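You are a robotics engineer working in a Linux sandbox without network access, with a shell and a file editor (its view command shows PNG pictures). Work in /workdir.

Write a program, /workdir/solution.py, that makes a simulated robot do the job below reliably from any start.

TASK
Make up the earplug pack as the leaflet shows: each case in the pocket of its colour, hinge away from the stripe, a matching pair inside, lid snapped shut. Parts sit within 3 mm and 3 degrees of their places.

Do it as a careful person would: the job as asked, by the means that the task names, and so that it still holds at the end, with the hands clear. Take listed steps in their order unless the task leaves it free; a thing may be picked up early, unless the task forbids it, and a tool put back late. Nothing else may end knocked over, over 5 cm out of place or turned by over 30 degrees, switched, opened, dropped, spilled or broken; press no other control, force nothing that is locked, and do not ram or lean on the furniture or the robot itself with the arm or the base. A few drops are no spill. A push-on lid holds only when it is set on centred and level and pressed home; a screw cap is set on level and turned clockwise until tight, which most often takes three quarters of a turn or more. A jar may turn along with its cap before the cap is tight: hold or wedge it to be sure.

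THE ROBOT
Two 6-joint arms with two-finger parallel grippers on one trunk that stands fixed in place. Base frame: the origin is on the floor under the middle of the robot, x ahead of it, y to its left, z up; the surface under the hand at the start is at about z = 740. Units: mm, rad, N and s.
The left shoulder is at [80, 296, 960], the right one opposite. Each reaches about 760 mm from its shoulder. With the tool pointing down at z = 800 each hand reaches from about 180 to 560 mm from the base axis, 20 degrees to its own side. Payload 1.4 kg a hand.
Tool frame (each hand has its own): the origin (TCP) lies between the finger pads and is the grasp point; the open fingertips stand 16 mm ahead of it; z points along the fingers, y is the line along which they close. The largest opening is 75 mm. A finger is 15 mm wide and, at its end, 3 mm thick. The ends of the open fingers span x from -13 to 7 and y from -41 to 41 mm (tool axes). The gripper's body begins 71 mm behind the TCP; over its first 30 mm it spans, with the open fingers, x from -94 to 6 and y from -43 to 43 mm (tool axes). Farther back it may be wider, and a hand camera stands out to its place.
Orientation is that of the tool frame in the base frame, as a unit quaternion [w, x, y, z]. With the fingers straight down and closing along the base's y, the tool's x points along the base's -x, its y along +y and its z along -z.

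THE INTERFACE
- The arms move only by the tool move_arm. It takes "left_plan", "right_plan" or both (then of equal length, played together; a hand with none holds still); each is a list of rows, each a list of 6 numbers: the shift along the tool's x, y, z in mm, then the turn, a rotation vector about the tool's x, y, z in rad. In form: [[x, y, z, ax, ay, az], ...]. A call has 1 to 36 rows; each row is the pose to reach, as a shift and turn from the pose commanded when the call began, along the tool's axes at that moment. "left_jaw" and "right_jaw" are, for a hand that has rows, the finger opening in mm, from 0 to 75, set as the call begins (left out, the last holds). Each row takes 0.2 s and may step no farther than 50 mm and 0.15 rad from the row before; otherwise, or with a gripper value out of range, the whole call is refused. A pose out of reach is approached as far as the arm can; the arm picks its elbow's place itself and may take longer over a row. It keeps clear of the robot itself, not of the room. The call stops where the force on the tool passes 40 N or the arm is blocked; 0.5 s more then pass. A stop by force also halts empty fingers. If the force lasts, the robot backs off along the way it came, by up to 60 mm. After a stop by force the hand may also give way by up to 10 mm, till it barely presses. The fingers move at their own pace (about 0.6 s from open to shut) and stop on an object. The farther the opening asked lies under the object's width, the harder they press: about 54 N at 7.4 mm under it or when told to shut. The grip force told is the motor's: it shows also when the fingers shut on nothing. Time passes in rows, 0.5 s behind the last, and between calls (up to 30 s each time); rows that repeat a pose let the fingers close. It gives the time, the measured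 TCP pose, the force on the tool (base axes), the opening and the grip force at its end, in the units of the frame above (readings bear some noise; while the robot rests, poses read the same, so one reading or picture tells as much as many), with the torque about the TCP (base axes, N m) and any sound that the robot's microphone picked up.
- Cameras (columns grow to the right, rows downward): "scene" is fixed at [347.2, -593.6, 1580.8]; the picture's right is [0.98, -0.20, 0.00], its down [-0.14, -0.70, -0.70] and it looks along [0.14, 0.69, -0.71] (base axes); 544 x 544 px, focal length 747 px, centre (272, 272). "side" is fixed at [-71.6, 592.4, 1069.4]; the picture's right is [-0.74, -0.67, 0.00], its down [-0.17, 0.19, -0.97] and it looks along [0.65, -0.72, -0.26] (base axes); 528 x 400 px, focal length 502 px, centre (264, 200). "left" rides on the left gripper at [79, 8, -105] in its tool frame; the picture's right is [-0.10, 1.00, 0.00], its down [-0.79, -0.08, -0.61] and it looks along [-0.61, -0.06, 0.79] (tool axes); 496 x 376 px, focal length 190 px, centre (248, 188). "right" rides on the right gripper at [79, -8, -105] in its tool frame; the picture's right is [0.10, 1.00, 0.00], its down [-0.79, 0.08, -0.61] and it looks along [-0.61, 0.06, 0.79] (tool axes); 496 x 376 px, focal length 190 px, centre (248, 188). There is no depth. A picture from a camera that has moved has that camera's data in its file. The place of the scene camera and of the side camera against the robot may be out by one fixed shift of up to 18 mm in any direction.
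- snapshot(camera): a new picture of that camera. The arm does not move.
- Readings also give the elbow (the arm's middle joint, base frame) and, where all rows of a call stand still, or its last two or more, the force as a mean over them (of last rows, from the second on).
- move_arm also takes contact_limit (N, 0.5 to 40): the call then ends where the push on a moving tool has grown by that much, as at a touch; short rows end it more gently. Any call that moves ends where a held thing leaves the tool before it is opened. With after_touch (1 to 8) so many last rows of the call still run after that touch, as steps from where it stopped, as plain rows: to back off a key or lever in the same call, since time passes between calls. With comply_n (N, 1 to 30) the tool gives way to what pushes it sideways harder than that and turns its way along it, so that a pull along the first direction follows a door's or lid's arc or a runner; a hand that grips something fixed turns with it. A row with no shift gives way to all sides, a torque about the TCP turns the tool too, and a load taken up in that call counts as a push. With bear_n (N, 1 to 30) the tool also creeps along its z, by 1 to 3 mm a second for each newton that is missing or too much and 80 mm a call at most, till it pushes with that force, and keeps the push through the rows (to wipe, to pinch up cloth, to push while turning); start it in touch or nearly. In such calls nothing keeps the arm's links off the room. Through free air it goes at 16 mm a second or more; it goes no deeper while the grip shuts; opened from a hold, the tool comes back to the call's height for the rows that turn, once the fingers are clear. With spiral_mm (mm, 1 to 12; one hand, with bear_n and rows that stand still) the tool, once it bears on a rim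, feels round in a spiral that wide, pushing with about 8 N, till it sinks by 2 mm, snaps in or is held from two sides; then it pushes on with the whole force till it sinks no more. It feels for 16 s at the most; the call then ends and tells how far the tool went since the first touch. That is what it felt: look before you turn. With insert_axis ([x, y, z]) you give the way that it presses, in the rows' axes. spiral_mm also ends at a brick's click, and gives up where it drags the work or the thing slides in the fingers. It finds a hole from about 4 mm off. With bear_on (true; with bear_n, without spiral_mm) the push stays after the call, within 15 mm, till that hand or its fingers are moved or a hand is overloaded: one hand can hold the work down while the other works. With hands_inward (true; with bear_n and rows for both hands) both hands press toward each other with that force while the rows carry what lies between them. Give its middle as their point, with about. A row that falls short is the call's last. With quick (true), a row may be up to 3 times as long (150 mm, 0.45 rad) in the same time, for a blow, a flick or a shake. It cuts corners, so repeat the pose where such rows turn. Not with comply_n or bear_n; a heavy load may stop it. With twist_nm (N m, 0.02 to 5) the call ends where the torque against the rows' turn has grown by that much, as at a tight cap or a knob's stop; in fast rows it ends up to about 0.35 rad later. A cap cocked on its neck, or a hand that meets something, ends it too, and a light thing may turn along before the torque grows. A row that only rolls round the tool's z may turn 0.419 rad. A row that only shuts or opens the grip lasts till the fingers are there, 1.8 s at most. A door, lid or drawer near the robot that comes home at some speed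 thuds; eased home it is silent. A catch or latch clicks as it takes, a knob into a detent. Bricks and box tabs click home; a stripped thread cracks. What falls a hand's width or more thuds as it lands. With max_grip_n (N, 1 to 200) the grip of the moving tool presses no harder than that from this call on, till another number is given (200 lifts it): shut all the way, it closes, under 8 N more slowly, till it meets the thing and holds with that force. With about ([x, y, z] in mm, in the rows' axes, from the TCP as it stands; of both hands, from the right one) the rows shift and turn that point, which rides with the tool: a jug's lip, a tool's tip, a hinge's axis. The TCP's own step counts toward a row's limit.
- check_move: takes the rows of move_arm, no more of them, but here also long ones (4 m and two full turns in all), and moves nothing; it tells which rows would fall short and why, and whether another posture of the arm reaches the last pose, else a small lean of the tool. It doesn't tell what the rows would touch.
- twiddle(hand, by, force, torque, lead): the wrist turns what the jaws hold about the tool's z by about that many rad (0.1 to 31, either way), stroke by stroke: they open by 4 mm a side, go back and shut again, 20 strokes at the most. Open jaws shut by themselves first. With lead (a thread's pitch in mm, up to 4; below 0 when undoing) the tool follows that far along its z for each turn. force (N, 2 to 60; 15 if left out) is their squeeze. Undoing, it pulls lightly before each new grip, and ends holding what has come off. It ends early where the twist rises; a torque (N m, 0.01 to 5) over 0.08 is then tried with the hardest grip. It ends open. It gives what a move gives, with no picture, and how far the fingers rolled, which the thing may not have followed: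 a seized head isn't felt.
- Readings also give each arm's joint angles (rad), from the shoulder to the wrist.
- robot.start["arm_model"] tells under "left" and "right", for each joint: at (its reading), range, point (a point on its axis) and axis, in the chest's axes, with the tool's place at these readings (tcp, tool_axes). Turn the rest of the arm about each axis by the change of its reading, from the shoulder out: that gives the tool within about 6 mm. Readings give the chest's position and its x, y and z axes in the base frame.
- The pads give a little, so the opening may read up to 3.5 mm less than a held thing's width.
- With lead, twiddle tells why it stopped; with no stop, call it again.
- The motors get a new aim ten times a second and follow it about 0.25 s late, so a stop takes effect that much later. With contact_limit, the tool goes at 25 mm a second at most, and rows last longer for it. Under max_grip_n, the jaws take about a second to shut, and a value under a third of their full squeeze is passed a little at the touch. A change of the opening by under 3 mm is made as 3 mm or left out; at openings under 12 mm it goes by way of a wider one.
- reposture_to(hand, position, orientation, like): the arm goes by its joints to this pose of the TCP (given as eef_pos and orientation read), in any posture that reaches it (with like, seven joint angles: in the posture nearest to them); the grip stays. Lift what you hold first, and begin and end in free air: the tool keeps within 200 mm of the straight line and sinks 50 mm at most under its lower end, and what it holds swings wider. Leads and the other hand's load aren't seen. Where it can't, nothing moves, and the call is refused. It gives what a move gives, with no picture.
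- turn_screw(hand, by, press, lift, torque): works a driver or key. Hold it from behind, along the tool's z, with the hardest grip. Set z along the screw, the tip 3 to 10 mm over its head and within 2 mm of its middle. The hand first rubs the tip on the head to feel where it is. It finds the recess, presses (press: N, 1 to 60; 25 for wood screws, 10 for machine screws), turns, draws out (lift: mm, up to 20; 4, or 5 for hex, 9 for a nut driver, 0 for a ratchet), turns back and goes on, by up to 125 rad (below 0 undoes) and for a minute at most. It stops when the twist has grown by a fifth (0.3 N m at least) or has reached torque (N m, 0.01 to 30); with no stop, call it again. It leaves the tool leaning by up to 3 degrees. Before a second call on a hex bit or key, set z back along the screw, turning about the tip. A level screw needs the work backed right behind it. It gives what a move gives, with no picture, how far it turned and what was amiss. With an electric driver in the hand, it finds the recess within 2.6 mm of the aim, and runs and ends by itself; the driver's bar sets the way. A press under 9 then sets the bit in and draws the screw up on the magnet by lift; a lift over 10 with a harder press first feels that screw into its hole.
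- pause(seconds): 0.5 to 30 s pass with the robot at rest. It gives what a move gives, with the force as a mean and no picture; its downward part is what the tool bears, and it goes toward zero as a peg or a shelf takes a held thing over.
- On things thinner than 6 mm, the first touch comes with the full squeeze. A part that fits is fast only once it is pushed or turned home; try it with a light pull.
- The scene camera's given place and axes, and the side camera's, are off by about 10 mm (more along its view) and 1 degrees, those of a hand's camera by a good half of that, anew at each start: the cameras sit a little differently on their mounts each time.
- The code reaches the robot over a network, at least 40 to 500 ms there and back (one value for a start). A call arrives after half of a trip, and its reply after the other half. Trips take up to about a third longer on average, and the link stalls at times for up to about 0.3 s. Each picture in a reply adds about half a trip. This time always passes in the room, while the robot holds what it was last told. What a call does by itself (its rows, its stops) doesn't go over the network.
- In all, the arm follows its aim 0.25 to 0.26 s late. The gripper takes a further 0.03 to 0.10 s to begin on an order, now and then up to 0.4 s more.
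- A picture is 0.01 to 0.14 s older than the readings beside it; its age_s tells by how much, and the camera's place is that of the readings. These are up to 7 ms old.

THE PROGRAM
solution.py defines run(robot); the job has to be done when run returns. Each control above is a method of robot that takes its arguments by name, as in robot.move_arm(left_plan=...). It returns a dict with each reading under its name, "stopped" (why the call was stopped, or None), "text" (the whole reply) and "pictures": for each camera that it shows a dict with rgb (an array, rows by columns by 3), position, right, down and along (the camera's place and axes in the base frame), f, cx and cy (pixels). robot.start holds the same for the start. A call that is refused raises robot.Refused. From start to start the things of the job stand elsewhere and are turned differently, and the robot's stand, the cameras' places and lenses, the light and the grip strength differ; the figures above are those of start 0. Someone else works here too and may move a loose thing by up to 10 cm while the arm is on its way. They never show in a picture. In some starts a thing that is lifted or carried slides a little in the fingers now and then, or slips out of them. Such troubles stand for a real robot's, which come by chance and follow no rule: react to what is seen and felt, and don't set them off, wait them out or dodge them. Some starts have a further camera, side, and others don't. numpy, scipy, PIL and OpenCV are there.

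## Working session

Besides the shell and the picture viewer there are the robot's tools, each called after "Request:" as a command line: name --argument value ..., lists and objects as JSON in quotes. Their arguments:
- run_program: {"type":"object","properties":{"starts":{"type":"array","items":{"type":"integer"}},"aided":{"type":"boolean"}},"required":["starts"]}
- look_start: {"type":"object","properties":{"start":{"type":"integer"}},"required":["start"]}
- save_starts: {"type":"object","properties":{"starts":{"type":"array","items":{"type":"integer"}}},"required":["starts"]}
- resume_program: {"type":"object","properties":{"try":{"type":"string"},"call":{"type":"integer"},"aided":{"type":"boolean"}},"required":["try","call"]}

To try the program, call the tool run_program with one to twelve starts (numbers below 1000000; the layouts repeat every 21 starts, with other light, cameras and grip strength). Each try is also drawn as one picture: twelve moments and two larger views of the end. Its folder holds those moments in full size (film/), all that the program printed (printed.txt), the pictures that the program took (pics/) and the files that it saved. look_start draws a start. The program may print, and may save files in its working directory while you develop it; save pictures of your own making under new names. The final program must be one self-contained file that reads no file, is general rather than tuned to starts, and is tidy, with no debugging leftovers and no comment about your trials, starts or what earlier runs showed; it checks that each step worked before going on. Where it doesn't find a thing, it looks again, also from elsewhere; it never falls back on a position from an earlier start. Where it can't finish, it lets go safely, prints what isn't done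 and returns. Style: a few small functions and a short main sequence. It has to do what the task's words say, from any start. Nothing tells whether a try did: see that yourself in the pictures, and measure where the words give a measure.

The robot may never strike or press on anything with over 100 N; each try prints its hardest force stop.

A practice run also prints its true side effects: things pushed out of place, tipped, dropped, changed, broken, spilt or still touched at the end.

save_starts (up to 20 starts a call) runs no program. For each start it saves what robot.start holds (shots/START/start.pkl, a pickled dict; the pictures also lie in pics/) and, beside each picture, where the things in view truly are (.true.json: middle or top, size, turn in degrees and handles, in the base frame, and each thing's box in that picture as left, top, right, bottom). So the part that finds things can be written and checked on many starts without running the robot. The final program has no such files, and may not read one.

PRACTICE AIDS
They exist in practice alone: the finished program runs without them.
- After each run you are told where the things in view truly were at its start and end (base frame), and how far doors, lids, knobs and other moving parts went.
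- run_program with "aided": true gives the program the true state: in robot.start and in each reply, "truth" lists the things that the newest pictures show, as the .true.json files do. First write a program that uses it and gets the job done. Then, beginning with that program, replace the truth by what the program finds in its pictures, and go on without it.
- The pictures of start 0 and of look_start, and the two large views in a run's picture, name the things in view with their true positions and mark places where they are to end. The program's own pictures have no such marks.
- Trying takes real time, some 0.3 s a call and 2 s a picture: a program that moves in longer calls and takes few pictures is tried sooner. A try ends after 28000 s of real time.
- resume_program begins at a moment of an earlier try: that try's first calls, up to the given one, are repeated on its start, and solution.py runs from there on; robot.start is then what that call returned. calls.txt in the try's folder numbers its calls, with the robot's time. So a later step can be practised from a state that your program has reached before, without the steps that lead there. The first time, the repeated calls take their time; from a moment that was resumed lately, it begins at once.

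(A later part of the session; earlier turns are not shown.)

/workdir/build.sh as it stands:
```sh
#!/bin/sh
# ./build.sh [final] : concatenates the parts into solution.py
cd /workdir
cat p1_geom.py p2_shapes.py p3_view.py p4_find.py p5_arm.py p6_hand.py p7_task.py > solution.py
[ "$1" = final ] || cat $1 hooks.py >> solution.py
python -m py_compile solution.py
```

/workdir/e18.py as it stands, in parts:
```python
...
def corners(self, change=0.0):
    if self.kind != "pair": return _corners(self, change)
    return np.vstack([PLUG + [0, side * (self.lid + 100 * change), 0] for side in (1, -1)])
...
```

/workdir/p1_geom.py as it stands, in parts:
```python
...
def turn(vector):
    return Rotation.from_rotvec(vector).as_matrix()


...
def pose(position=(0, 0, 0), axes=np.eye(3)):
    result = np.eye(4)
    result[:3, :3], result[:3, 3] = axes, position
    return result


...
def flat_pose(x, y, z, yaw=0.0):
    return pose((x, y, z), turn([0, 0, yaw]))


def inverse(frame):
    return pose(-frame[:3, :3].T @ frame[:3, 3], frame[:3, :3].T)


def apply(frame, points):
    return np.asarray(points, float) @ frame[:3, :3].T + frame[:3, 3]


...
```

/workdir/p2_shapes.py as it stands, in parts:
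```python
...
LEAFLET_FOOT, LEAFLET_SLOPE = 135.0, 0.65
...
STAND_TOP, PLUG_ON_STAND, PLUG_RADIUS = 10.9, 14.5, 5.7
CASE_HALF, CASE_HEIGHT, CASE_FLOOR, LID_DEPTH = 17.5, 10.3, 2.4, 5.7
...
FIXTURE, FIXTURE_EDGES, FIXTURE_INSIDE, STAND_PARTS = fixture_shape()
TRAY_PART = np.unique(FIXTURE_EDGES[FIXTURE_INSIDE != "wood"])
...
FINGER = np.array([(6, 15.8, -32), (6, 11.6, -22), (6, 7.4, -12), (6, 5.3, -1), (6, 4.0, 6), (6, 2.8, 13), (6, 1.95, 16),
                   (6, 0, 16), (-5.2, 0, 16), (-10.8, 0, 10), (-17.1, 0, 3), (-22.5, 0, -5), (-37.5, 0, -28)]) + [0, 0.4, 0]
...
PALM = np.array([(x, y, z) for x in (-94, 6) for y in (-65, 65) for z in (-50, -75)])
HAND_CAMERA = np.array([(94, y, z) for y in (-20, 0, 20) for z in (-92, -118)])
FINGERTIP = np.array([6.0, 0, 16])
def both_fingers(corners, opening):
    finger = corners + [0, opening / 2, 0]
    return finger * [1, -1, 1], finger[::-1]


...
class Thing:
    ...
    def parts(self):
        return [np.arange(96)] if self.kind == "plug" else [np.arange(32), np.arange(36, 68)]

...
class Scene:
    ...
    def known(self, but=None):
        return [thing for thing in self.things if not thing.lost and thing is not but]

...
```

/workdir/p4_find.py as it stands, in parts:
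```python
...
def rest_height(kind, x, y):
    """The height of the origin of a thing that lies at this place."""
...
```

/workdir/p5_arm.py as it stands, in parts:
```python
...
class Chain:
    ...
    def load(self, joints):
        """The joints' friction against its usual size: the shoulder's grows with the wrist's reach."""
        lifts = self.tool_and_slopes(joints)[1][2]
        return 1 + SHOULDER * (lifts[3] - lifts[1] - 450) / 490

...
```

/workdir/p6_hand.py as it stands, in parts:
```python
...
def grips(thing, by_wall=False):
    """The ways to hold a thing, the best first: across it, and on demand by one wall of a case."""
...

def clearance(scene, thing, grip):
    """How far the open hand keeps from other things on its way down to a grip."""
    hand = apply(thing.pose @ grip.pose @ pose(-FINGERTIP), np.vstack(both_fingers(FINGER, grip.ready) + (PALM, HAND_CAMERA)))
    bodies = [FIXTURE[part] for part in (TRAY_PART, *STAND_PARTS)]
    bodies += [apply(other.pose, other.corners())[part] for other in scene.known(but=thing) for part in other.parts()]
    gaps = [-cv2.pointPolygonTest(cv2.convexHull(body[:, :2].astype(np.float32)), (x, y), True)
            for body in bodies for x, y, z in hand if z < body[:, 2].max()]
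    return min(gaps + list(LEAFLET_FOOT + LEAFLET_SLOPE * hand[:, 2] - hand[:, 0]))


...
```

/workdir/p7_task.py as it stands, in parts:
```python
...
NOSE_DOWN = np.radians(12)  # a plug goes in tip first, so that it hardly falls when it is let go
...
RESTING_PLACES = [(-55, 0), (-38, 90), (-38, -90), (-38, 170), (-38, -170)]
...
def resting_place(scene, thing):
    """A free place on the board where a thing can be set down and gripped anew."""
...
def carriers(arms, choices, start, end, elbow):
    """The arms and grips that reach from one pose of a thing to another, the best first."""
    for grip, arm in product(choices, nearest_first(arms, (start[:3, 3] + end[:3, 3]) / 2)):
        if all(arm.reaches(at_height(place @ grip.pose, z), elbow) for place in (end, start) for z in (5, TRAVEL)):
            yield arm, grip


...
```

```bash
cd /workdir; cat p7_task.py hooks.py
```

```text
# ---------------------------------------------------------------- the job

PLUG_SLOT = 7.2  # from the middle of a case to each of its plugs
NOSE_DOWN = np.radians(12)  # a plug goes in tip first, so that it hardly falls when it is let go
LOOKOUTS = [(x, y) for x in (-35, -130) for y in (210, 70, -70, -210)]
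RESTING_PLACES = [(-55, 0), (-38, 90), (-38, -90), (-38, 170), (-38, -170)]


def park(arm):
    if not arm.parked:
        rise(arm)
        arm.go(inverse(arm.board) @ pose((340, 330 * arm.sign, 930), hand_axes(np.radians(10))), pace=25)
        arm.parked = True


def overview(arm, y=130, **options):
    arm.go(inverse(arm.board) @ pose((470, y * arm.sign, 890), hand_axes(np.radians(12))), **options)


def take_turn(arms, arm):
    """Clears the other arm away, and makes sure that this one knows where the board is."""
    for other in arms:
        if other is not arm:
            park(other)
    for y in (130, 210, 50):
        if not arm.sees_board:
            rise(arm)
            overview(arm, y, opening=45)
            with suppress(Trouble):
                arm.find_mount()
                arm.find_board()
    if not arm.sees_board:
        raise Trouble("the board isn't to be seen")
    return arm


def nearest_first(arms, place):
    return sorted(arms, key=lambda arm: -arm.sign * apply(arm.board, place)[1])


def view_from(arms, place):
    """Looks with the fingertips at a place: by the arm that is out if it can, as steeply as it can."""
    for arm, lean in product(sorted(nearest_first(arms, place), key=lambda arm: arm.parked), (12, 20, 28, 35)):
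        target = pose(place, hand_axes(np.radians(lean)))
        if arm.reaches(target, 0.62):
            travel(take_turn(arms, arm), target, place[2], opening=14)
            return arm.look()
    raise Trouble("no arm can look from there")


def survey(arms, arm):
    """Has an arm look over its half of the board."""
    travel(take_turn(arms, arm), pose((-35, 140 * arm.sign, 0), hand_axes(np.radians(16))), 110)
    view = arm.look()
    arm.scene.pocket_ys.update(stripes_in(view))
    for thing in arm.scene.things:
        if thing.lost:
            sight(view, thing, arm.scene)


def search(arms, thing):
    """Looks for a lost thing from one place after another, beginning near where it last was."""
    for x, y in sorted(LOOKOUTS, key=lambda place: np.hypot(*(thing.pose[:2, 3] - place))):
        if sight(view_from(arms, (x, y, 100)), thing, arms[0].scene):
            return
    raise Trouble(f"the {thing} isn't to be seen")


def find_pocket(arms, colour):
    for y in POCKET_YS:
        if colour not in arms[0].scene.pocket_ys:
            arms[0].scene.pocket_ys.update(stripes_in(view_from(arms, (-10, y, 70))))
    if colour not in arms[0].scene.pocket_ys:
        raise Trouble(f"the {colour} stripe isn't to be seen")


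def resting_place(scene, thing):
    """A free place on the board where a thing can be set down and gripped anew."""
    def room(place):
        return min([45] + [np.hypot(*(apply(other.pose, other.corners())[:, :2] - place).T).min() for other in scene.known(but=thing)])

    x, y = max(RESTING_PLACES, key=room)
    return flat_pose(x, y, rest_height(thing.kind, x, y))


def carriers(arms, choices, start, end, elbow):
    """The arms and grips that reach from one pose of a thing to another, the best first."""
    for grip, arm in product(choices, nearest_first(arms, (start[:3, 3] + end[:3, 3]) / 2)):
        if all(arm.reaches(at_height(place @ grip.pose, z), elbow) for place in (end, start) for z in (5, TRAVEL)):
            yield arm, grip


def plan(arms, thing, goal):
    """An arm and a grip for a thing, and a stop on the way if they can't bring it right to its goal."""
    scene = arms[0].scene
    stops = [resting_place(scene, thing) @ flat_pose(0, 0, 0, yaw) for yaw in np.radians([0, 90, -90])]
    for (room, elbow), stop in product(((3, 0.85), (3, 0.62), (0, 0.45), (-99, 0.45)), [None] + stops):
        if stop is None or any(carriers(arms, grips(thing), stop, goal, elbow)):
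            choices = [grip for grip in grips(thing, by_wall=stop is not None) if clearance(scene, thing, grip) > room]
            for arm, grip in carriers(arms, choices, thing.pose, goal if stop is None else stop, elbow):
                return arm, grip, stop
    raise Trouble(f"no arm reaches the {thing}")


def plan_lid(arms, case):
    """An arm and a path for shutting a lid, with the hand as steep as the arm's reach allows."""
    for elbow, lean, arm in product((0.8, 0.6, 0.4), (30, 34, 38, 42, 46), nearest_first(arms, case.pose[:3, 3])):
        path = lid_path(case, np.radians(lean))
        if arm.reaches(at_height(path[0], OVER_LIDS), elbow):
            return take_turn(arms, arm), path
    raise Trouble(f"no arm reaches the lid of the {case}")


def carry(arm, thing, grip, goal, stop):
    """Picks a thing and puts it at its goal or at a stop. If that fails, it is set down on the board."""
    grip = pick(arm, thing, grip)
    try:
        if stop is None:
            put(arm, thing, grip, goal)
        else:
            set_down(arm, thing, grip, stop)
    except Trouble:
        thing.pose, thing.lost = arm.tips @ inverse(grip.pose), True
        if holds(arm, grip):
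            set_down(arm, thing, grip, resting_place(arm.scene, thing))
        raise


def bring(arms, thing, goal):
    """Brings a thing to goal(), by way of stops on the board where one grip can't do it."""
    for _ in range(4):
        if thing.lost:
            search(arms, thing)
        arm, grip, stop = plan(arms, thing, goal())
        carry(take_turn(arms, arm), thing, grip, goal, stop)
        if stop is None:
            return
    raise Trouble(f"the {thing} can't be turned to fit")


def inspect(arms, case):
    """Looks from two sides whether a case sits in its pocket, and whether its lid is shut."""
    scene = arms[0].scene
    views = [view_from(arms, (10, scene.pocket_ys[case.colour] + aside, 55)) for aside in (45, -45)]
    pocket = scene.pocket(case.colour)
    fits = [fit_thing(views, replace(case, pose=pocket, lid=lid), [2, 2, 2, 0.05, 0.05, 0.05, 0.02]) for lid in (0, LID_OPEN)]
    seen, share = max(fits, key=lambda fitted: fitted[1])
    shut = seen.lid < 1
    limits = [3.5, 2.5, 3.5, 0.08, 0.11, 0.042 if shut else 0.07]
    case.placed = share > 0.6 and np.all(np.abs(difference(seen.pose, pocket)) < limits)
    case.pose, case.lid, case.lost = pocket, 0.0 if shut and case.placed else case.lid, not case.placed


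def count_plugs(arms, colour):
    """Looks into a case, and notes the plugs that lie in it."""
    scene = arms[0].scene
    view, case = view_from(arms, (50, scene.pocket_ys[colour], 55)), scene.cases[colour]
    if fit_lying(view, replace(case, pose=scene.pocket(colour)))[1] < 0.45:
        case.placed, case.lost = False, True
        raise Trouble(f"the {case} has left its pocket")
    ys = plugs_in(view, scene.pocket(colour))
    for number, plug in enumerate(scene.plugs[colour]):
        plug.lost, plug.placed = (plug.lost or plug.placed) and number >= len(ys), number < len(ys)
        if plug.placed:
            plug.pose = scene.pocket(colour) @ pose((0, ys[number], CASE_FLOOR + PLUG_RADIUS))


def free_slot(scene, colour):
    """The pose in which the next plug goes into a case: on the side that the first one leaves free."""
    pocket, first = scene.pocket(colour), scene.plugs[colour][0]
    taken = (inverse(pocket) @ first.pose)[1, 3] if first.placed else -PLUG_SLOT
    y = -np.copysign(np.clip(2 * PLUG_SLOT - abs(taken), PLUG_SLOT, 9), taken)
    return pocket @ pose((0.5, y, CASE_FLOOR + PLUG_RADIUS + 2.6), turn([0, NOSE_DOWN, 0]))


def seat_case(arms, colour):
    scene = arms[0].scene
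    case = scene.cases[colour]
    if not case.placed:
        find_pocket(arms, colour)
        bring(arms, case, lambda: scene.pocket(colour))
        inspect(arms, case)
        if case.placed and case.lid and scene.plugs[colour][0].placed:
            count_plugs(arms, colour)
    if not case.placed:
        raise Trouble(f"the {case} doesn't sit in its pocket")


def fill_case(arms, colour):
    scene = arms[0].scene
    seat_case(arms, colour)
    for plug in scene.plugs[colour]:
        if plug.lost:
            count_plugs(arms, colour)
        if not plug.placed:
            bring(arms, plug, lambda: free_slot(scene, colour))
            plug.lost = True
            count_plugs(arms, colour)
        if not plug.placed:
            raise Trouble(f"a {plug} isn't in its case")


def shut_case(arms, colour):
    case = arms[0].scene.cases[colour]
    fill_case(arms, colour)
    if case.lid:
        case.pose = arms[0].scene.pocket(colour)
        try:
            shut_lid(*plan_lid(arms, case))
        finally:
            inspect(arms, case)
    if case.lid or not case.placed:
        raise Trouble(f"the {case} isn't shut in its pocket")


def confirm_case(arms, colour):
    inspect(arms, arms[0].scene.cases[colour])
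    shut_case(arms, colour)


def attempt(step, arms, subject, tries=6):
    """Repeats a step until it has worked. Gives what was last amiss if it never does."""
    for _ in range(tries):
        try:
            return step(arms, subject)
        except (Trouble, arms[0].robot.Refused) as trouble:
            amiss = str(trouble)
    return amiss


def run(robot):
    scene = Scene()
    arms = [Arm(robot, "left", scene), Arm(robot, "right", scene)]
    for arm in arms:
        attempt(survey, arms, arm)
    amiss = {}
    for step, colour in product((seat_case, fill_case, shut_case, confirm_case), COLOURS):
        amiss[colour] = attempt(step, arms, colour, 2 if amiss.get(colour) else 6)
    for arm in arms:
        attempt(lambda _, subject: park(subject), arms, arm)
    for colour in COLOURS:
        print(f"The {colour} case is not done: {amiss[colour]}." if amiss[colour] else f"The {colour} case is done.")


# ---------------------------------------------------------------- development hooks
import pickle, time, traceback, os
np.set_printoptions(precision=1, suppress=True, linewidth=220)
_LOG, _F, _T = [], open("log.txt", "w"), {"n": 0, "truth": None, "calls": 0}
def note(*a): print(*a, file=_F, flush=True)
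def _ps(T):
    return f"({T[0,3]:.1f},{T[1,3]:.1f},{T[2,3]:.1f}|r{np.degrees(np.arcsin(T[2,1])):.1f} p{np.degrees(np.arctan2(-T[2,0],abs(T[2,2]))):.1f} y{np.degrees(yaw_of(T)):.1f})"
def _d(e): return f"{e[:3]}{np.degrees(e[3:])}"
_play = Arm.play
def play(self, commands, opening=None, **o):
    q0, t0 = self.joints, self.tips
    try: _play(self, commands, opening, **o)
    finally:
        r = self.reading
        _LOG.append(dict(side=self.side, q0=q0, q=self.joints, cmd=np.array(commands), tips=self.tips, n=_T["calls"], f=r[self.side + "_force"], m=r[self.side + "_wrist_torque"], w=self.opening, text=r["text"][-300:]))
        extra = {k: v for k, v in r.items() if not k.startswith(("left", "right", "chest")) and k not in ("text", "pictures", "clock", "truth", "arm_model") and v}
        note(f" {_T['calls']:3d} {self.side[0]} {len(commands)}r {_ps(self.tips)} dq{((commands[-1]-q0)*1e3).round().astype(int)} miss{((commands[-1]-self.joints)*1e3).round().astype(int)} w{self.opening:.1f} F{np.array(r[self.side+'_force']).round().astype(int)}", extra or "")
Arm.play = play
class _Robot:
    def __init__(s, r): s.r, s.start, s.Refused = r, r.start, r.Refused
    def __getattr__(s, name):
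        def call(**k):
            out = getattr(s.r, name)(**k); _T["calls"] += 1
            if name == "snapshot": _T["truth"] = out.get("truth")
            if name == "pause": note(f" {_T['calls']:3d} pause", out.get("heard") or "")
            return out
        return call
_snap = Arm.snapshot
def snapshot(self):
    v = _snap(self); v.n = _T["calls"]; _T["creep"] = np.linalg.norm(apply(v.camera, self.tool_from_camera) - self.reading[self.side + "_eef_pos"]); return v
Arm.snapshot = snapshot
_fc = fit_camera
def fit_camera(view, tray, root, doubt):
    out = _fc(view, tray, root, doubt); _T["cam"] = f"sh {out[1]:.2f} chi {np.linalg.norm(out[0][:6]):.1f} tray{tray[:2,3]}"; return out
_look = Arm.look
def look(self, *a, **k):
    before = self.tips
    try: v = _look(self, *a, **k)
    except Trouble: note("     look failed", _T.get("cam")); raise
    note(f" {_T['calls']:3d} look {_ps(self.tips)} jump{(self.tips-before)[:3,3]} {_T['cam']} c{_T['creep']:.1f}")
    _LOG.append(dict(look=_T["calls"], side=self.side, camera=v.camera, mount=self.mount, w=self.opening, q=self.joints, tips=self.tips, truth=_T["truth"], clutter=[(t.kind, t.colour, t.pose, t.lid) for t in self.scene.known()], tray=self.scene.tray))
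    return v
Arm.look = look
_ft = fit_thing
def _true(t):
    T = [u for u in (_T["truth"] or {}) if isinstance(u, dict) and u["name"].endswith(t.kind)] if not isinstance(_T["truth"], dict) else []
    B = [u for u in (_T["truth"] or []) if u["name"] == "earplug board"]
    if B: _T["board"] = np.array(B[0]["centre"])
    if not T or "board" not in _T: return ""
    u = min(T, key=lambda u: np.linalg.norm(u["centre"] - _T["board"] - t.pose[:3, 3]))
    return f"TRUE {u['centre'] - _T['board'] - [0, 0, 5.2 * (t.kind == 'case')]} t{u['tilt']} y{u['yaw'] + 90:.0f}"
def fit_thing(views, thing, spread, search=0):
    t, share = _ft(views, thing, spread, search); view = views[-1]
    if not _T.get("quiet"):
        note(f"       {t} {_ps(t.pose)} d{(t.pose-thing.pose)[:3,3]} lid {np.degrees(t.lid):.0f} sh {share:.2f} ov {overlap(view, t):.2f}", _true(t))
        _LOG.append(dict(fit=getattr(view, "n", 0), camera=view.camera, thing=(t.kind, t.colour, t.pose, t.lid), was=thing.pose))
    return t, share
_st = spot_things
def spot_things(*a):
    _T["quiet"] = True; out = _st(*a); _T["quiet"] = False
    for t, m in out: note(f"       spot {t} {_ps(t.pose)} {m:.2f}")
    return out
def _trace(name):
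    f = globals().get(name)
    def g(*a, **k):
        note(name.upper(), *[getattr(x, "side", None) or (_ps(x) if isinstance(x, np.ndarray) and x.shape == (4, 4) else str(x)) for x in a if isinstance(x, (Arm, Thing, str, np.ndarray))])
        try: return f(*a, **k)
        except Trouble as e:
            if not hasattr(e, "told"): note("TROUBLE in", name, e); e.told = 1
            raise
    g.nm = name
    if f: globals()[name] = g
for _n in "pick put set_down search plan_lid inspect survey seat_case fill_case shut_case confirm_case".split(): _trace(_n)
def tr(arm, case, tag):
    T = _T["truth"]
    if not T or "board" not in _T: return
    b = _T["board"]
    lid = [u for u in T if u["name"] == case.colour + " case lid"]
    cs = [u for u in T if u["name"] == "tinted case"]
    c = min(cs, key=lambda u: np.linalg.norm(u["centre"] - b - case.pose[:3, 3]))
    t = ([u for u in T if u["name"] == "pack tray"] + [dict(centre=b, yaw=-90)])[0]
    ps = [u for u in T if u["name"] == "silicone plug" and np.abs(np.subtract(u["centre"], c["centre"])).max() < 25]
    f = (inverse(case.pose) @ arm.tips)[:3, 3]
    note("  TR", tag, case.colour, "f", f, "lid", lid[0]["now"] if lid else None, "case", c["centre"] - b, c["yaw"] + 90, c["tilt"], "tray", (t["centre"] - b)[:2], t["yaw"] + 90, *[f"P{np.subtract(u['centre'], c['centre'])}{u['yaw'] + 90:.0f},{u['tilt']}" for u in ps])
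    return lid[0]["now"] if lid else None, c["tilt"], c["centre"][2] - b[2]
def checkpoint(arms):
    state = [{k: v for k, v in vars(a).items() if k not in ("robot", "scene", "chain")} for a in arms]
    sc = arms[0].scene
    pickle.dump((state, [vars(a.chain) for a in arms], [vars(t) for t in sc.things], sc.pocket_ys, sc.tray), open(f"state{_T['calls']}.pkl", "wb"))
    note("CHECKPOINT", _T["calls"])
def restore(robot, path):
    state, chains, things, ys, tray = pickle.load(open(path, "rb"))
    scene = Scene(); scene.pocket_ys, scene.tray = ys, tray; arms = []
    for t, v in zip(scene.things, things): vars(t).update(v)
    for s, c in zip(state, chains):
        a = Arm.__new__(Arm); vars(a).update(s); a.robot, a.scene, a.chain = robot, scene, Chain.__new__(Chain); vars(a.chain).update(c); arms.append(a)
    return arms
_fm = fit_mount
def fit_mount(*a):
    out = _fm(*a); note("  mount share", round(out[1], 2), _d(difference(out[0], a[0]))); return out
_pi = plugs_in
def plugs_in(*a):
    out = _pi(*a); note("  PLUGS", np.array(out)); return out
_at = attempt
def attempt(step, arms, subject, *a):
    out = _at(step, arms, subject, *a)
    if isinstance(subject, str):
        tr(arms[0], arms[0].scene.cases[subject], getattr(step, "nm", "")); checkpoint(arms)
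    return out
_run = run
def run(robot):
    try: _run(_Robot(robot))
    except Exception: note(traceback.format_exc()); print(traceback.format_exc()[-300:])
    finally: pickle.dump(_LOG, open("log.pkl", "wb"))
```

View /workdir/start0/pics/000_scene.png

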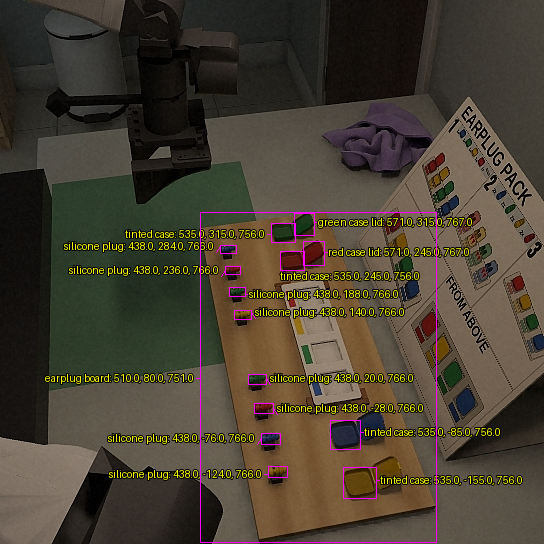

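```bash
cd /workdir; ls start0/pics runs | tr '\n' ' '; cat e18.py; cat e19.py | head -40; python - <<'E'
import json
d=json.load(open('shots/0/pics/000_scene.true.json')) if __import__('os').path.exists('shots/0/pics/000_scene.true.json') else None
print(d if d is None else [ (t['name'], [k for k in t if k not in ('name',)]) for t in (d if isinstance(d,list) else d.get('things',[]))][:30])
E
```

```text
runs: 003_start1 004_start0 005_start0 005_start2 006_start0 006_start3 007_start0 007_start18 008_start5 009_start0 009_start5 010_start0 010_start4 010_start5 011_start5 012_start5 013_start5 014_start5 015_start5 016_start0 016_start1 016_start4 016_start6 016_start7 016_start8 017_start0 017_start4 017_start7 017_start8 018_start7 019_start7 020_start7 021_start0 021_start1 021_start3 021_start4 021_start7 021_start8 022_start10 022_start11 022_start12 022_start13 022_start14 022_start15 022_start16 022_start17 022_start19 022_start9 023_start9 024_start20 025_start20 025_start21 025_start22 025_start23 025_start24 025_start25 025_start26 025_start27 025_start28 025_start29 025_start30 025_start31 026_start29 027_start25 027_start28 028_start22 029_start22 030_start22 031_start22 032_start21 033_start21 034_start21  start0/pics: 000_left.json 000_left.png 000_right.json 000_right.png 000_scene.json 000_scene.png 000_side.json 000_side.png 
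_corners, _parts = Thing.corners, Thing.parts
def corners(self, change=0.0):
    if self.kind != "pair": return _corners(self, change)
    return np.vstack([PLUG + [0, side * (self.lid + 100 * change), 0] for side in (1, -1)])
Thing.corners = corners
Thing.parts = lambda self: [np.arange(96), np.arange(96, 192)] if self.kind == "pair" else _parts(self)
GRIPS["pair"] = Grip(20.8, 38, 22.8, 35, (1.5, 1.5, 0.8))
LANDINGS["pair"] = Landing((1.4, 0.6, 3), 0, 1.5, (2.2, 1.0, 1.0))
HIGH = 0.4
def grips(thing, by_wall=False):
    for lean in np.radians([18, 23, 28, 33, 38, 43] if thing.kind == "pair" else [28, 33, 38, 43]):
        yield replace(GRIPS[thing.kind], pose=pose((-8.5, 0, HIGH if thing.kind == "pair" else -0.8), hand_axes(lean)))
def truths(arm, colour, tag):
    T = _T["truth"]; b = _T["board"]; y = arm.scene.pocket_ys[colour]
    c = [u for u in T if u["name"] == "tinted case" and abs(u["centre"][1] - b[1] - y) < 15 and abs(u["centre"][0] - b[0] - 35) < 15]
    ref = c[0]["centre"] if c and arm.tips[0, 3] > -10 else b + [-50, 0, 0]
    ps = sorted((u for u in T if u["name"] == "silicone plug" and np.abs(np.subtract(u["centre"], ref)[:2]).max() < 18), key=lambda u: -u["centre"][1])
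    print(tag, *["%d,%d,%d:%d/%d" % (*np.subtract(u["centre"], ref), u["yaw"] + 90, u["tilt"]) for u in ps], *([f"C{c[0]['centre'][2]-b[2]:.0f}:{c[0]['yaw']+90:.0f}/{c[0]['tilt']}"] if c and arm.tips[0, 3] > -10 else []), end=" | ")
_lg = let_go
def let_go(arm, thing, grip, place):
    if thing.kind != "pair": return _lg(arm, thing, grip, place)
    truths(arm, thing.colour, f"down z{arm.tips[2,3]:.1f} y{arm.tips[1,3]-place[1,3]:.1f} w{arm.opening:.1f}")
    arm.set_fingers(arm.opening + 2.8); arm.look(); truths(arm, thing.colour, f"open w{arm.opening:.1f}")
    thing.pose = place; arm.lower(-9); rise(arm)
def fill(arms, colour):
    scene = arms[0].scene; place = flat_pose(-50, 0, PLUG_RADIUS); plugs = scene.plugs[colour]
    for plug, side in zip(plugs, (1, -1)):
        spot = place @ flat_pose(0, 9.3 * side, 0)
        arm, grip = next(carriers(arms, grips(plug), plug.pose, spot, 0.85))
        carry(take_turn(arms, arm), plug, grip, None, spot)
    for plug in plugs: plug.lost = True
    pair = Thing("pair", colour, place, 9.3)
    goal = lambda: scene.pocket(colour) @ pose((0.6, 0, CASE_FLOOR + 5.4))
    arm, grip = next(carriers(arms, grips(pair), pair.pose, goal(), 0.85))
    take_turn(arms, arm)
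    travel(arm, pair.pose @ grip.pose, opening=grip.ready); pair.pose = fit_lying(arm.look(), pair)[0].pose
    print("\n", colour, arm.side, end=" "); truths(arm, colour, "laid")
    grip = pick(arm, pair, grip); pair.lid = 5.5
    rise(arm); grip = replace(grip, pose=look_at_held(arm, pair, grip)); truths(arm, colour, f"held w{arm.opening:.1f}")
    put(arm, pair, grip, goal)
    view = view_from(arms, (50, scene.pocket_ys[colour], 55)); truths(arm, colour, "in")
    for plug, side in zip(plugs, (1, -1)): plug.lost, plug.placed, plug.pose = False, True, goal() @ flat_pose(0, 5.5 * side, 0)
def fit_lying(view, thing, search=0):
    seen, share = fit_thing([view], thing, [6, 6, 0, 0, 0, 0.2, 0.005], search)
    return replace(seen, lid=thing.lid), (2 * share + overlap(view, seen)) / 3
def run(robot):
    arms = restore(robot, STATE); scene = arms[0].scene
    _T["board"] = np.array(BOARD)
    for colour in COLOURS:
        try: fill(arms, colour)
        except Trouble as e: print("TROUBLE", e); return
    print()
    for colour in COLOURS:
        print(attempt(shut_case, arms, colour) or "", end=""); truths(arms[0] if not arms[0].parked else arms[1], colour, colour)
STATE, BOARD = "/workdir/runs/025_start21/state126.pkl", (510., 80, 751)

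def run(robot):
    def jaw(w, **o):
        r = robot.move_arm(left_plan=[[0] * 6] * 5, left_jaw=w, **o)
        print(f"{w}{'m' if o else ''}>{r['left_gripper_width']:.1f}/{r['left_grip_force']:.0f}", end=" ")
        return r
    print(robot.start["left_gripper_width"])
    jaw(23.5); jaw(0, max_grip_n=10); print()
    jaw(24.0); jaw(0, max_grip_n=10); print()
    jaw(19.0); jaw(22.8); jaw(18.0); jaw(22.8); print()
    jaw(30); jaw(19.0, max_grip_n=200); jaw(22.8); jaw(19.5); jaw(23.2);  print()
    jaw(30); jaw(28.2); jaw(26.9); jaw(25.5);r = jaw(24.3); print(r["text"][-400:])
[('tinted case', ['centre', 'size', 'yaw', 'tilt', 'foot_top_z', 'box']), ('silicone plug', ['centre', 'size', 'yaw', 'tilt', 'foot_top_z', 'box']), ('silicone plug', ['centre', 'size', 'yaw', 'tilt', 'foot_top_z', 'box']), ('tinted case', ['centre', 'size', 'yaw', 'tilt', 'foot_top_z', 'box']), ('silicone plug', ['centre', 'size', 'yaw', 'tilt', 'foot_top_z', 'box']), ('silicone plug', ['centre', 'size', 'yaw', 'tilt', 'foot_top_z', 'box']), ('tinted case', ['centre', 'size', 'yaw', 'tilt', 'foot_top_z', 'box']), ('silicone plug', ['centre', 'size', 'yaw', 'tilt', 'foot_top_z', 'box']), ('silicone plug', ['centre', 'size', 'yaw', 'tilt', 'foot_top_z', 'box']), ('tinted case', ['centre', 'size', 'yaw', 'tilt', 'foot_top_z', 'box']), ('silicone plug', ['centre', 'size', 'yaw', 'tilt', 'foot_top_z', 'box']), ('silicone plug', ['centre', 'size', 'yaw', 'tilt', 'foot_top_z', 'box']), ('red case lid', ['centre', 'handles', 'moves', 'axis', 'pivot', 'now', 'shut_open', 'box']), ('green case lid', ['centre', 'handles', 'moves', 'axis', 'pivot', 'now', 'shut_open', 'box']), ('earplug board', ['centre', 'size', 'yaw', 'tilt', 'foot_top_z', 'box']), ('yellow pyjama top', ['centre', 'corners', 'top_z', 'own_corners',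 'lies_open', 'neck'])]
```

```bash
cd /workdir; cat t42.py; python t42.py 2>&1 | tail -40; cat sm.py; cat t37.py
```

```text
"""yaw of each plug in the cases at the milestones of a run"""
from show import *
import re
def course(run):
    L=load(run);t=open(f'runs/{run}/log.txt').read().split('\n');marks=[];n=0
    for l in t:
        m=re.match(r' *(\d+) ',l)
        if m: n=int(m.group(1))
        if 'PLUGS' in l: marks.append((n,'p'))
        if l.startswith('  TR shut') : marks.append((n,'L'))
    B=[np.array(u['centre']) for d in L for u in d.get('truth') or [] if u['name']=='earplug board'][0]
    rows={}
    for j,(n,k) in enumerate(marks):
        for d in [d for d in L if 'look' in d and n-3<=d['look']<=n]:
            T=d['truth']
            for c in [u for u in T if u['name']=='tinted case']:
                cb=np.array(c['centre'])-B
                if abs(cb[0]-35)>4 or abs(cb[1])>90: continue
                ps=sorted(((*np.subtract(u['centre'],c['centre'])[1::-1],u['yaw']+90,u['tilt']) for u in T if u['name']=='silicone plug' and np.abs(np.subtract(u['centre'],c['centre'])[:2]).max()<15),reverse=True)
                for p in ps: rows.setdefault((-int(round((cb[1]+82.5)/55)),p[0]<0),{})[j]=p
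    print(run,''.join(k for _,k in marks))
    for key in sorted(rows):
        r=rows[key];e=r[max(r)];b=r[min(r)]
        print('  ',' '.join(f'{r[j][2]:2.0f}' if j in r else ' .' for j in range(len(marks))),f'  x{b[1]:.0f}>{e[1]:.0f} y{b[0]:.0f}>{e[0]:.0f} r{e[3]}')
for r in sys.argv[1:]: course(r)
"""short summary of runs: python sm.py 017"""
import sys,glob,re
for f in sorted(glob.glob(f'/workdir/runs/{sys.argv[1]}*/log.txt')):
    t=open(f).read().split('\n');n=0;o=[]
    for l in t:
        m=re.match(r' *(\d+) ',l)
        if m: n=m.group(1)
        if l.startswith('TROUBLE in'): o.append(f'{n}:{l[11:][:110]}')
        if 'Error' in l or 'Refused' in l: o.append(l[:100])
    print(f.split('/')[-2],n,'calls');[print('    ',x) for x in o]
"""per plug: release state, first state after, end state"""
from show import *
def rel(T,B,y):
    cs=[u for u in T if u['name']=='tinted case' and abs(u['centre'][1]-B[1]-y)<5 and abs(u['centre'][0]-B[0]-35)<5]
    if not cs: return None
    c=cs[0];return [(*np.subtract(u['centre'],c['centre']),u['yaw']+90,u['tilt']) for u in T if u['name']=='silicone plug' and np.abs(np.subtract(u['centre'],c['centre'])[:2]).max()<15 and u['centre'][2]-c['centre'][2]<18]
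def table(runs):
  out=[]
  for f in sorted(sum((glob.glob(f'runs/{r}*/log.pkl') for r in runs),[])):
    L=pickle.load(open(f,'rb'));B=[np.array(u['centre']) for d in L for u in d.get('truth') or [] if u['name']=='earplug board'][0]
    looks=[d for d in L if 'look' in d]
    for i,d in enumerate(L):
        if 'cmd' in d and len(d['cmd'])==3 and 12<d['w']<16 and 15<d['tips'][0,3]<40 and d['tips'][2,3]<24:
            y=min(POCKET_YS,key=lambda y:abs(y-d['tips'][1,3]));s=np.sign(d['tips'][1,3]-y)
            b=rel([l for l in looks if l['look']<d['n']][-1]['truth'],B,y)
            S=[r for r in (rel(l['truth'],B,y) for l in looks if l['look']>d['n']) if r and b and len(r)>=len(b) and max(p[2] for p in r)<5]
            if not S: continue
            pick=lambda r:max(r,key=lambda p:s*p[1])
            out.append(dict(f=f[5:16],n=d['n'],k=len(b),z=d['tips'][2,3],hy=np.degrees(yaw_of(d['tips'])),hr=np.degrees(d['tips'][2,1]),b=pick(b),a=pick(S[0]),e=pick(S[-1]),s=s,y=y))
  return out
if __name__=='__main__':
  T=table(sys.argv[1:])
  for k in(1,2):
    print('plug',k)
    for t in sorted((t for t in T if t['k']==k),key=lambda t:t['z']):
        f=lambda p:'%d,%d,%d°%s'%(p[0],p[1],p[3],' r%d'%p[4] if p[4] else '')
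        print(f"z{t['z']:.1f} b{t['b'][0]:.0f},{t['b'][1]:.0f},{t['b'][3]:.0f} >{f(t['a'])} >{f(t['e'])}",end=' | ')
    print()
```

```bash
cd /workdir; python t42.py 025_start21 025_start24 025_start27 025_start30 2>&1 | tail -40; cat > t45.py <<'E'
"""end state of every run: cases, lids, plugs (from the last truths in log.pkl)"""
from show import *
def end(run):
    L=load(run);B=[np.array(u['centre']) for d in L for u in d.get('truth') or [] if u['name']=='earplug board'][0]
    out={}
    for d in L:
        T=d.get('truth') or []
        for c in [u for u in T if u['name']=='tinted case']:
            cb=np.array(c['centre'])-B
            if abs(cb[0]-35)>4 or abs(cb[1])>90: continue
            ps=sorted(((*np.subtract(u['centre'],c['centre'])[1::-1],u['yaw']-c['yaw'],u['tilt']) for u in T if u['name']=='silicone plug' and np.abs(np.subtract(u['centre'],c['centre'])[:2]).max()<15),reverse=True)
            if len(ps)==2: out[3-int(round((cb[1]+82.5)/55))]=ps
    return out
R=[end(f.split('/')[-2]) for f in sorted(glob.glob(f'runs/{sys.argv[1]}*/log.pkl'))]
for k in range(4):
  for j in range(2):
    A=np.array([r[k][j] for r in R if k in r]);g=np.abs(A[:,2])<15
    print(k,j,len(A),'y',np.median(A[:,0]),A[g,0].std().round(1),'x',np.median(A[:,1]),A[g,1].std().round(1),'yaw',A[:,2].astype(int))
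E
python t45.py 025
```

```text
025_start21 ppppppppLLLL
    3  2  2  2  2  2  2  2  3  3  3  3   x-2>-2 y6>7 r0
    .  0  0  0  0  0  0  0  0  0  0  0   x-2>-2 y-9>-8 r0
    .  .  0  0  0  0  0  0  1  1  1  1   x-2>-3 y8>7 r0
    .  .  .  0  0  0  0  0  2  2  2  2   x-1>-2 y-7>-7 r0
    .  .  .  .  1  0  0  0  1  1  1  1   x1>1 y2>4 r45
    .  .  .  .  .  0  0  0  1  0  0  0   x-3>-2 y-10>-10 r0
    .  .  .  .  .  . -1 -1 -1  0  2  3   x-3>-2 y8>8 r0
    .  .  .  .  .  .  .  0  0  1  3  4   x-3>-2 y-6>-6 r0
025_start24 ppppppppLLLL
    3  3  3  3  3  3  3  3  2  2  2  2   x-1>-1 y7>7 r0
    .  0  0  0  0  0  0  0  2  2  2  2   x-2>-2 y-7>-7 r0
    .  .  2  2  2  2  2  2  2  3  3  3   x-3>-2 y7>8 r0
    .  .  .  0  0  0  0  0  1  2  2  2   x-2>-1 y-7>-7 r0
    .  .  .  .  0  1  1  1  1  2  3  3   x-1>-2 y8>9 r0
    .  .  .  .  . -2 -2 -2 -2 -2 -2 -2   x-4>-2 y-9>-9 r0
    .  .  .  .  .  . -1 -1  0  1  1  1   x-3>-3 y7>7 r0
    .  .  .  .  .  .  . -2 -1 -1 -1 -1   x0>0 y-8>-9 r0
025_start27 ppppppppLLLL
    0  1  1  1  1  1  1  1  1  1  1  1   x-1>-1 y1>3 r45
    .  0  0  0  0  0  0  0  0  0  0  0   x0>-1 y-10>-10 r45
    .  .  4  4  4  4  4  4  5  5  5  5   x-2>-2 y8>8 r0
    .  .  . -1 -1 -1 -1 -1 -1 -1 -1 -1   x-1>-2 y-7>-7 r0
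    .  .  .  .  1  0  0  0  1  2  2  3   x-3>-3 y6>9 r0
    .  .  .  .  . -2 -2 -2 -1 -1 -2 -2   x-3>-3 y-7>-8 r0
    .  .  .  .  .  .  4  4  4  4  4  3   x-3>-2 y4>4 r45
    .  .  .  .  .  .  .  3  3  3  2  1   x-1>-1 y-9>-9 r0
025_start30 ppppppppLLLL
    0 -6 -6 -6 -6 -5 -5 -5 -4 -4 -4 -4   x1>1 y6>8 r0
    .  0  0  0  0  0  0  0  1  1  1  1   x0>1 y-7>-7 r0
    .  .  0 -1 -1  2  2  2  2  3  3  3   x-2>-3 y8>9 r0
    .  .  . -1 -1  2  2  2  3  3  3  3   x-3>-2 y-8>-7 r0
    .  .  .  .  4  4  4  4  4  4  2  2   x-2>-2 y1>8 r0
    .  .  .  .  .  4  4  4  5  5  3  3   x-1>-2 y-7>-8 r0
    .  .  .  .  .  .  0  0  0  0  0  0   x-3>-3 y6>6 r0
    .  .  .  .  .  .  .  0  0  0 -1 -1   x-2>-2 y-9>-9 r0
0 0 11 y 7.0 1.9 x -2.0 1.1 yaw [ 0  3  3  1  2  2  6  1  2 -4  0]
0 1 11 y -8.0 1.1 x -1.0 1.4 yaw [ 1  0 -3 -1  2  2 -4  0  0  1 -4]
1 0 12 y 8.0 1.7 x -2.0 0.8 yaw [1 1 2 0 3 2 4 5 2 3 3 0]
1 1 12 y -7.0 1.0 x -2.0 0.6 yaw [ 7  2  2  1  2  0  0 -1  0  1  3 -4]
2 0 12 y 7.5 1.8 x -2.0 1.1 yaw [1 1 1 1 3 5 5 3 5 3 2 6]
2 1 12 y -8.0 1.2 x -2.0 0.9 yaw [ 4  0  6  2 -2  5 -1 -2  2 -1  3  4]
3 0 12 y 7.5 2.4 x -3.0 0.8 yaw [ 4  3  4  0  1 -1  8  3  0  5  0 -2]
3 1 12 y -8.0 0.9 x -1.5 1.0 yaw [ 3  4  0  0 -1 -5 -1  1  1  5 -1  0]
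```

```bash
cd /workdir; mkdir -p old/v4; cp p[1-7]_*.py hooks.py old/v4/; python - <<'E'
import re
def sub(f,a,b):
    t=open(f).read(); assert t.count(a)==1,(f,a,t.count(a)); open(f,'w').write(t.replace(a,b))
sub('p6_hand.py','''def clearance(scene, thing, grip):
    """How far the open hand keeps from other things on its way down to a grip."""
    hand = apply(thing.pose @ grip.pose @ pose(-FINGERTIP), np.vstack(both_fingers(FINGER, grip.ready) + (PALM, HAND_CAMERA)))
    bodies = [FIXTURE[part] for part in (TRAY_PART, *STAND_PARTS)]
    bodies += [apply(other.pose, other.corners())[part] for other in scene.known(but=thing) for part in other.parts()]
    gaps = [-cv2.pointPolygonTest(cv2.convexHull(body[:, :2].astype(np.float32)), (x, y), True)
            for body in bodies for x, y, z in hand if z < body[:, 2].max()]
    return min(gaps + list(LEAFLET_FOOT + LEAFLET_SLOPE * hand[:, 2] - hand[:, 0]))
''','''def clearance(scene, thing, points):
    """How far points keep from all but one thing, on their way straight down."""
    bodies = [FIXTURE[part] for part in (TRAY_PART, *STAND_PARTS)]
    bodies += [apply(other.pose, other.corners())[part] for other in scene.known(but=thing) for part in other.parts()]
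    gaps = [-cv2.pointPolygonTest(cv2.convexHull(body[:, :2].astype(np.float32)), (x, y), True)
            for body in bodies for x, y, z in points if z < body[:, 2].max()]
    return min(gaps + list(LEAFLET_FOOT + LEAFLET_SLOPE * points[:, 2] - points[:, 0]))


def free_grips(scene, thing, places, room, by_wall=False):
    """The grips for which the open hand has room when the thing lies at these places."""
    for grip in grips(thing, by_wall):
        hand = np.vstack(both_fingers(FINGER, grip.ready) + (PALM, HAND_CAMERA)) - FINGERTIP
        if all(clearance(scene, thing, apply(place @ grip.pose, hand)) > room for place in places):
            yield grip
''')
sub('p7_task.py','''def resting_place(scene, thing):
    """A free place on the board where a thing can be set down and gripped anew."""
    def room(place):
        return min([45] + [np.hypot(*(apply(other.pose, other.corners())[:, :2] - place).T).min() for other in scene.known(but=thing)])

    x, y = max(RESTING_PLACES, key=room)
    return flat_pose(x, y, rest_height(thing.kind, x, y))
''','''def resting_place(scene, thing, yaw=0.0):
    """A free place on the board where a thing can be set down and gripped anew."""
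    places = [flat_pose(x, y, rest_height(thing.kind, x, y), yaw) for x, y in RESTING_PLACES]
    outline = thing.corners() * ([1, 1, 1] if thing.kind == "case" else [1.5, 3, 1]) - [0, 0, 6]
    return max(places, key=lambda place: min(clearance(scene, thing, apply(place, outline)), 7))
''')
sub('p7_task.py','''    stops = [resting_place(scene, thing) @ flat_pose(0, 0, 0, yaw) for yaw in np.radians([0, 90, -90])]
    for (room, elbow), stop in product(((3, 0.85), (3, 0.62), (0, 0.45), (-99, 0.45)), [None] + stops):
        if stop is None or any(carriers(arms, grips(thing), stop, goal, elbow)):
            choices = [grip for grip in grips(thing, by_wall=stop is not None) if clearance(scene, thing, grip) > room]
            for arm, grip in carriers(arms, choices, thing.pose, goal if stop is None else stop, elbow):
                return arm, grip, stop
''','''    stops = [resting_place(scene, thing, yaw) for yaw in np.radians([0, 90, -90])]
    for room, elbow in ((3, 0.85), (3, 0.62), (0, 0.45), (-99, 0.45)):
        for arm, grip in carriers(arms, free_grips(scene, thing, [thing.pose], room), thing.pose, goal, elbow):
            return arm, grip, None
        for stop in stops:
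            if any(carriers(arms, free_grips(scene, thing, [stop], room), stop, goal, elbow)):
                choices = free_grips(scene, thing, [thing.pose, stop], room, by_wall=True)
                for arm, grip in carriers(arms, choices, thing.pose, stop, elbow):
                    return arm, grip, stop
''')
sub('p7_task.py','RESTING_PLACES = [(-55, 0), (-38, 90), (-38, -90), (-38, 170), (-38, -170)]','RESTING_PLACES = [(-55, 0), (-35, 0), (-35, 84), (-35, -84), (-35, 165), (-35, -165)]')
sub('p7_task.py','''NOSE_DOWN = np.radians(12)  # a plug goes in tip first, so that it hardly falls when it is let go
''','''NOSE_DOWN = np.radians(12)  # a plug goes in tip first, so that it hardly falls when it is let go
SETTLING = flat_pose(-2.0, 0, -2.6, np.radians(1.5))  # how a plug moves from the fingers to its rest
''')
sub('p7_task.py','''    return pocket @ pose((0.5, y, CASE_FLOOR + PLUG_RADIUS + 2.6), turn([0, NOSE_DOWN, 0]))''','''    return pocket @ pose((0, y, CASE_FLOOR + PLUG_RADIUS)) @ inverse(SETTLING) @ pose(axes=turn([0, NOSE_DOWN, 0]))''')
E
./build.sh; cat t41.py
```

```text
from off import *
import time
from off import _ps
A=arms_at('025_start28');sc=A[0].scene
for t in sc.things: print(t,t.pose[:3,3].round(),t.lost,t.placed,end='; ')
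print()
def show(t,goal):
    t0=time.time()
    try: a,g,s=plan(A,t,goal);o=f"{a.side[0]} w{g.width} {_ps(g.pose)} clr{clearance(sc,t,g):.0f} stop {None if s is None else _ps(s)}"
    except Trouble as e: o=str(e)
    print(t,_ps(t.pose),o,f'{time.time()-t0:.1f}s')
c=sc.cases['red'];c.lost=False
for p in [(25,165,0),(82,141,75),(90,260,90),(90,200,135),(90,200,180),(90,-200,-90),(90,-150,120),(25,135,0),(-30,165,0),(-30,0,90)]:
    c.pose=flat_pose(p[0],p[1],0,np.radians(p[2]));show(c,sc.pocket('red'))
c.pose=sc.pocket('red')
for k in COLOURS:
    for t in sc.plugs[k]: show(t,free_slot(sc,k))
```

```bash
cd /workdir; sed -i 's/ clr{clearance(sc,t,g):.0f}//' t41.py; python t41.py 2>&1 | tail -22; cat off.py
```

```text
red case [ 82. 140.  -0.] False False; yellow case [  25. -235.   -0.] False False; green case [ 25. 236.  -0.] False False; blue case [  25. -165.   -0.] False False; red plug [-72. 156.  15.] False False; red plug [ -72. -108.   14.] False False; yellow plug [-72.  60.  14.] False False; yellow plug [ -73. -204.   14.] False False; green plug [-72. 108.  15.] False False; green plug [-72. -60.  15.] False False; blue plug [-72. 204.  15.] False False; blue plug [ -72. -156.   15.] False False; 
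red case (25.0,165.0,0.0|r0.0 p-0.0 y-0.0) l w34.3 (-3.0,0.0,6.5|r0.0 p28.0 y-0.0) stop None 0.3s
red case (82.0,141.0,0.0|r0.0 p-0.0 y75.0) l w1.0 (-16.7,3.0,6.5|r0.0 p28.0 y-90.0) stop (-55.0,0.0,0.0|r0.0 p-0.0 y-0.0) 0.7s
red case (90.0,260.0,0.0|r0.0 p-0.0 y90.0) l w1.0 (-16.7,3.0,6.5|r0.0 p28.0 y-90.0) stop (-55.0,0.0,0.0|r0.0 p-0.0 y-0.0) 0.3s
red case (90.0,200.0,0.0|r0.0 p-0.0 y135.0) l w1.0 (-16.7,3.0,6.5|r0.0 p38.0 y-90.0) stop (-55.0,0.0,0.0|r0.0 p-0.0 y-0.0) 0.4s
red case (90.0,200.0,0.0|r0.0 p-0.0 y180.0) l w34.3 (3.0,-0.0,6.5|r0.0 p28.0 y180.0) stop (-35.0,0.0,0.0|r0.0 p-0.0 y90.0) 2.3s
red case (90.0,-200.0,0.0|r0.0 p0.0 y-90.0) r w1.0 (-16.7,-3.0,6.5|r0.0 p28.0 y90.0) stop (-55.0,0.0,0.0|r0.0 p-0.0 y-0.0) 0.4s
red case (90.0,-150.0,0.0|r0.0 p-0.0 y120.0) r w1.0 (-16.7,3.0,6.5|r0.0 p28.0 y-90.0) stop (-35.0,0.0,0.0|r0.0 p-0.0 y90.0) 2.0s
red case (25.0,135.0,0.0|r0.0 p-0.0 y-0.0) l w1.0 (-16.7,3.0,6.5|r0.0 p28.0 y-90.0) stop (-55.0,0.0,0.0|r0.0 p-0.0 y-0.0) 0.4s
red case (-30.0,165.0,0.0|r0.0 p-0.0 y-0.0) l w34.3 (-3.0,0.0,6.5|r0.0 p28.0 y-0.0) stop None 0.2s
red case (-30.0,0.0,0.0|r0.0 p-0.0 y90.0) l w1.0 (-16.7,3.0,6.5|r0.0 p28.0 y-90.0) stop (-55.0,0.0,0.0|r0.0 p-0.0 y-0.0) 0.4s
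red plug (-72.4,156.1,14.5|r0.0 p0.0 y1.4) l w10.7 (-8.5,0.0,-0.8|r0.0 p28.0 y-0.0) stop None 0.2s
red plug (-72.1,-108.2,14.5|r0.0 p-0.0 y-0.3) l w10.7 (-8.5,0.0,-0.8|r0.0 p28.0 y-0.0) stop None 0.2s
yellow plug (-72.0,59.8,14.5|r0.0 p-0.0 y6.6) l w10.7 (-8.5,0.0,-0.8|r0.0 p33.0 y-0.0) stop None 0.2s
yellow plug (-72.5,-204.0,14.5|r-0.0 p0.0 y0.9) r w10.7 (-8.5,0.0,-0.8|r0.0 p28.0 y-0.0) stop (-55.0,0.0,5.7|r0.0 p-0.0 y-0.0) 0.4s
green plug (-72.2,108.0,14.5|r-0.0 p-0.0 y1.3) l w10.7 (-8.5,0.0,-0.8|r0.0 p43.0 y-0.0) stop None 0.2s
green plug (-72.1,-60.0,14.5|r-0.0 p0.0 y-3.0) r w10.7 (-8.5,0.0,-0.8|r0.0 p43.0 y-0.0) stop None 0.2s
blue plug (-72.3,204.4,14.5|r-0.0 p-0.0 y-6.5) l w10.7 (-8.5,0.0,-0.8|r0.0 p28.0 y-0.0) stop (-55.0,0.0,5.7|r0.0 p-0.0 y-0.0) 0.4s
blue plug (-72.3,-156.1,14.5|r-0.0 p-0.0 y0.8) r w10.7 (-8.5,0.0,-0.8|r0.0 p33.0 y-0.0) stop None 0.2s
"""offline arms from a checkpoint"""
import os,sys
os.chdir('/tmp');src=open('/workdir/solution.py').read();exec(compile(src,'solution.py','exec'));os.chdir('/workdir')
import glob
def arms_at(run,n=None):
    fs=sorted(glob.glob(f'runs/{run}/state*.pkl'),key=lambda f:int(f.split('state')[-1][:-4]))
    return restore(None,fs[0] if n is None else f'runs/{run}/state{n}.pkl')
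def elbow(a,T):
    j,m=a.joints_for(T,np.array([0,0.6,1.5,0.7,1.57,0]));return j[2] if m<.5 else 0
```

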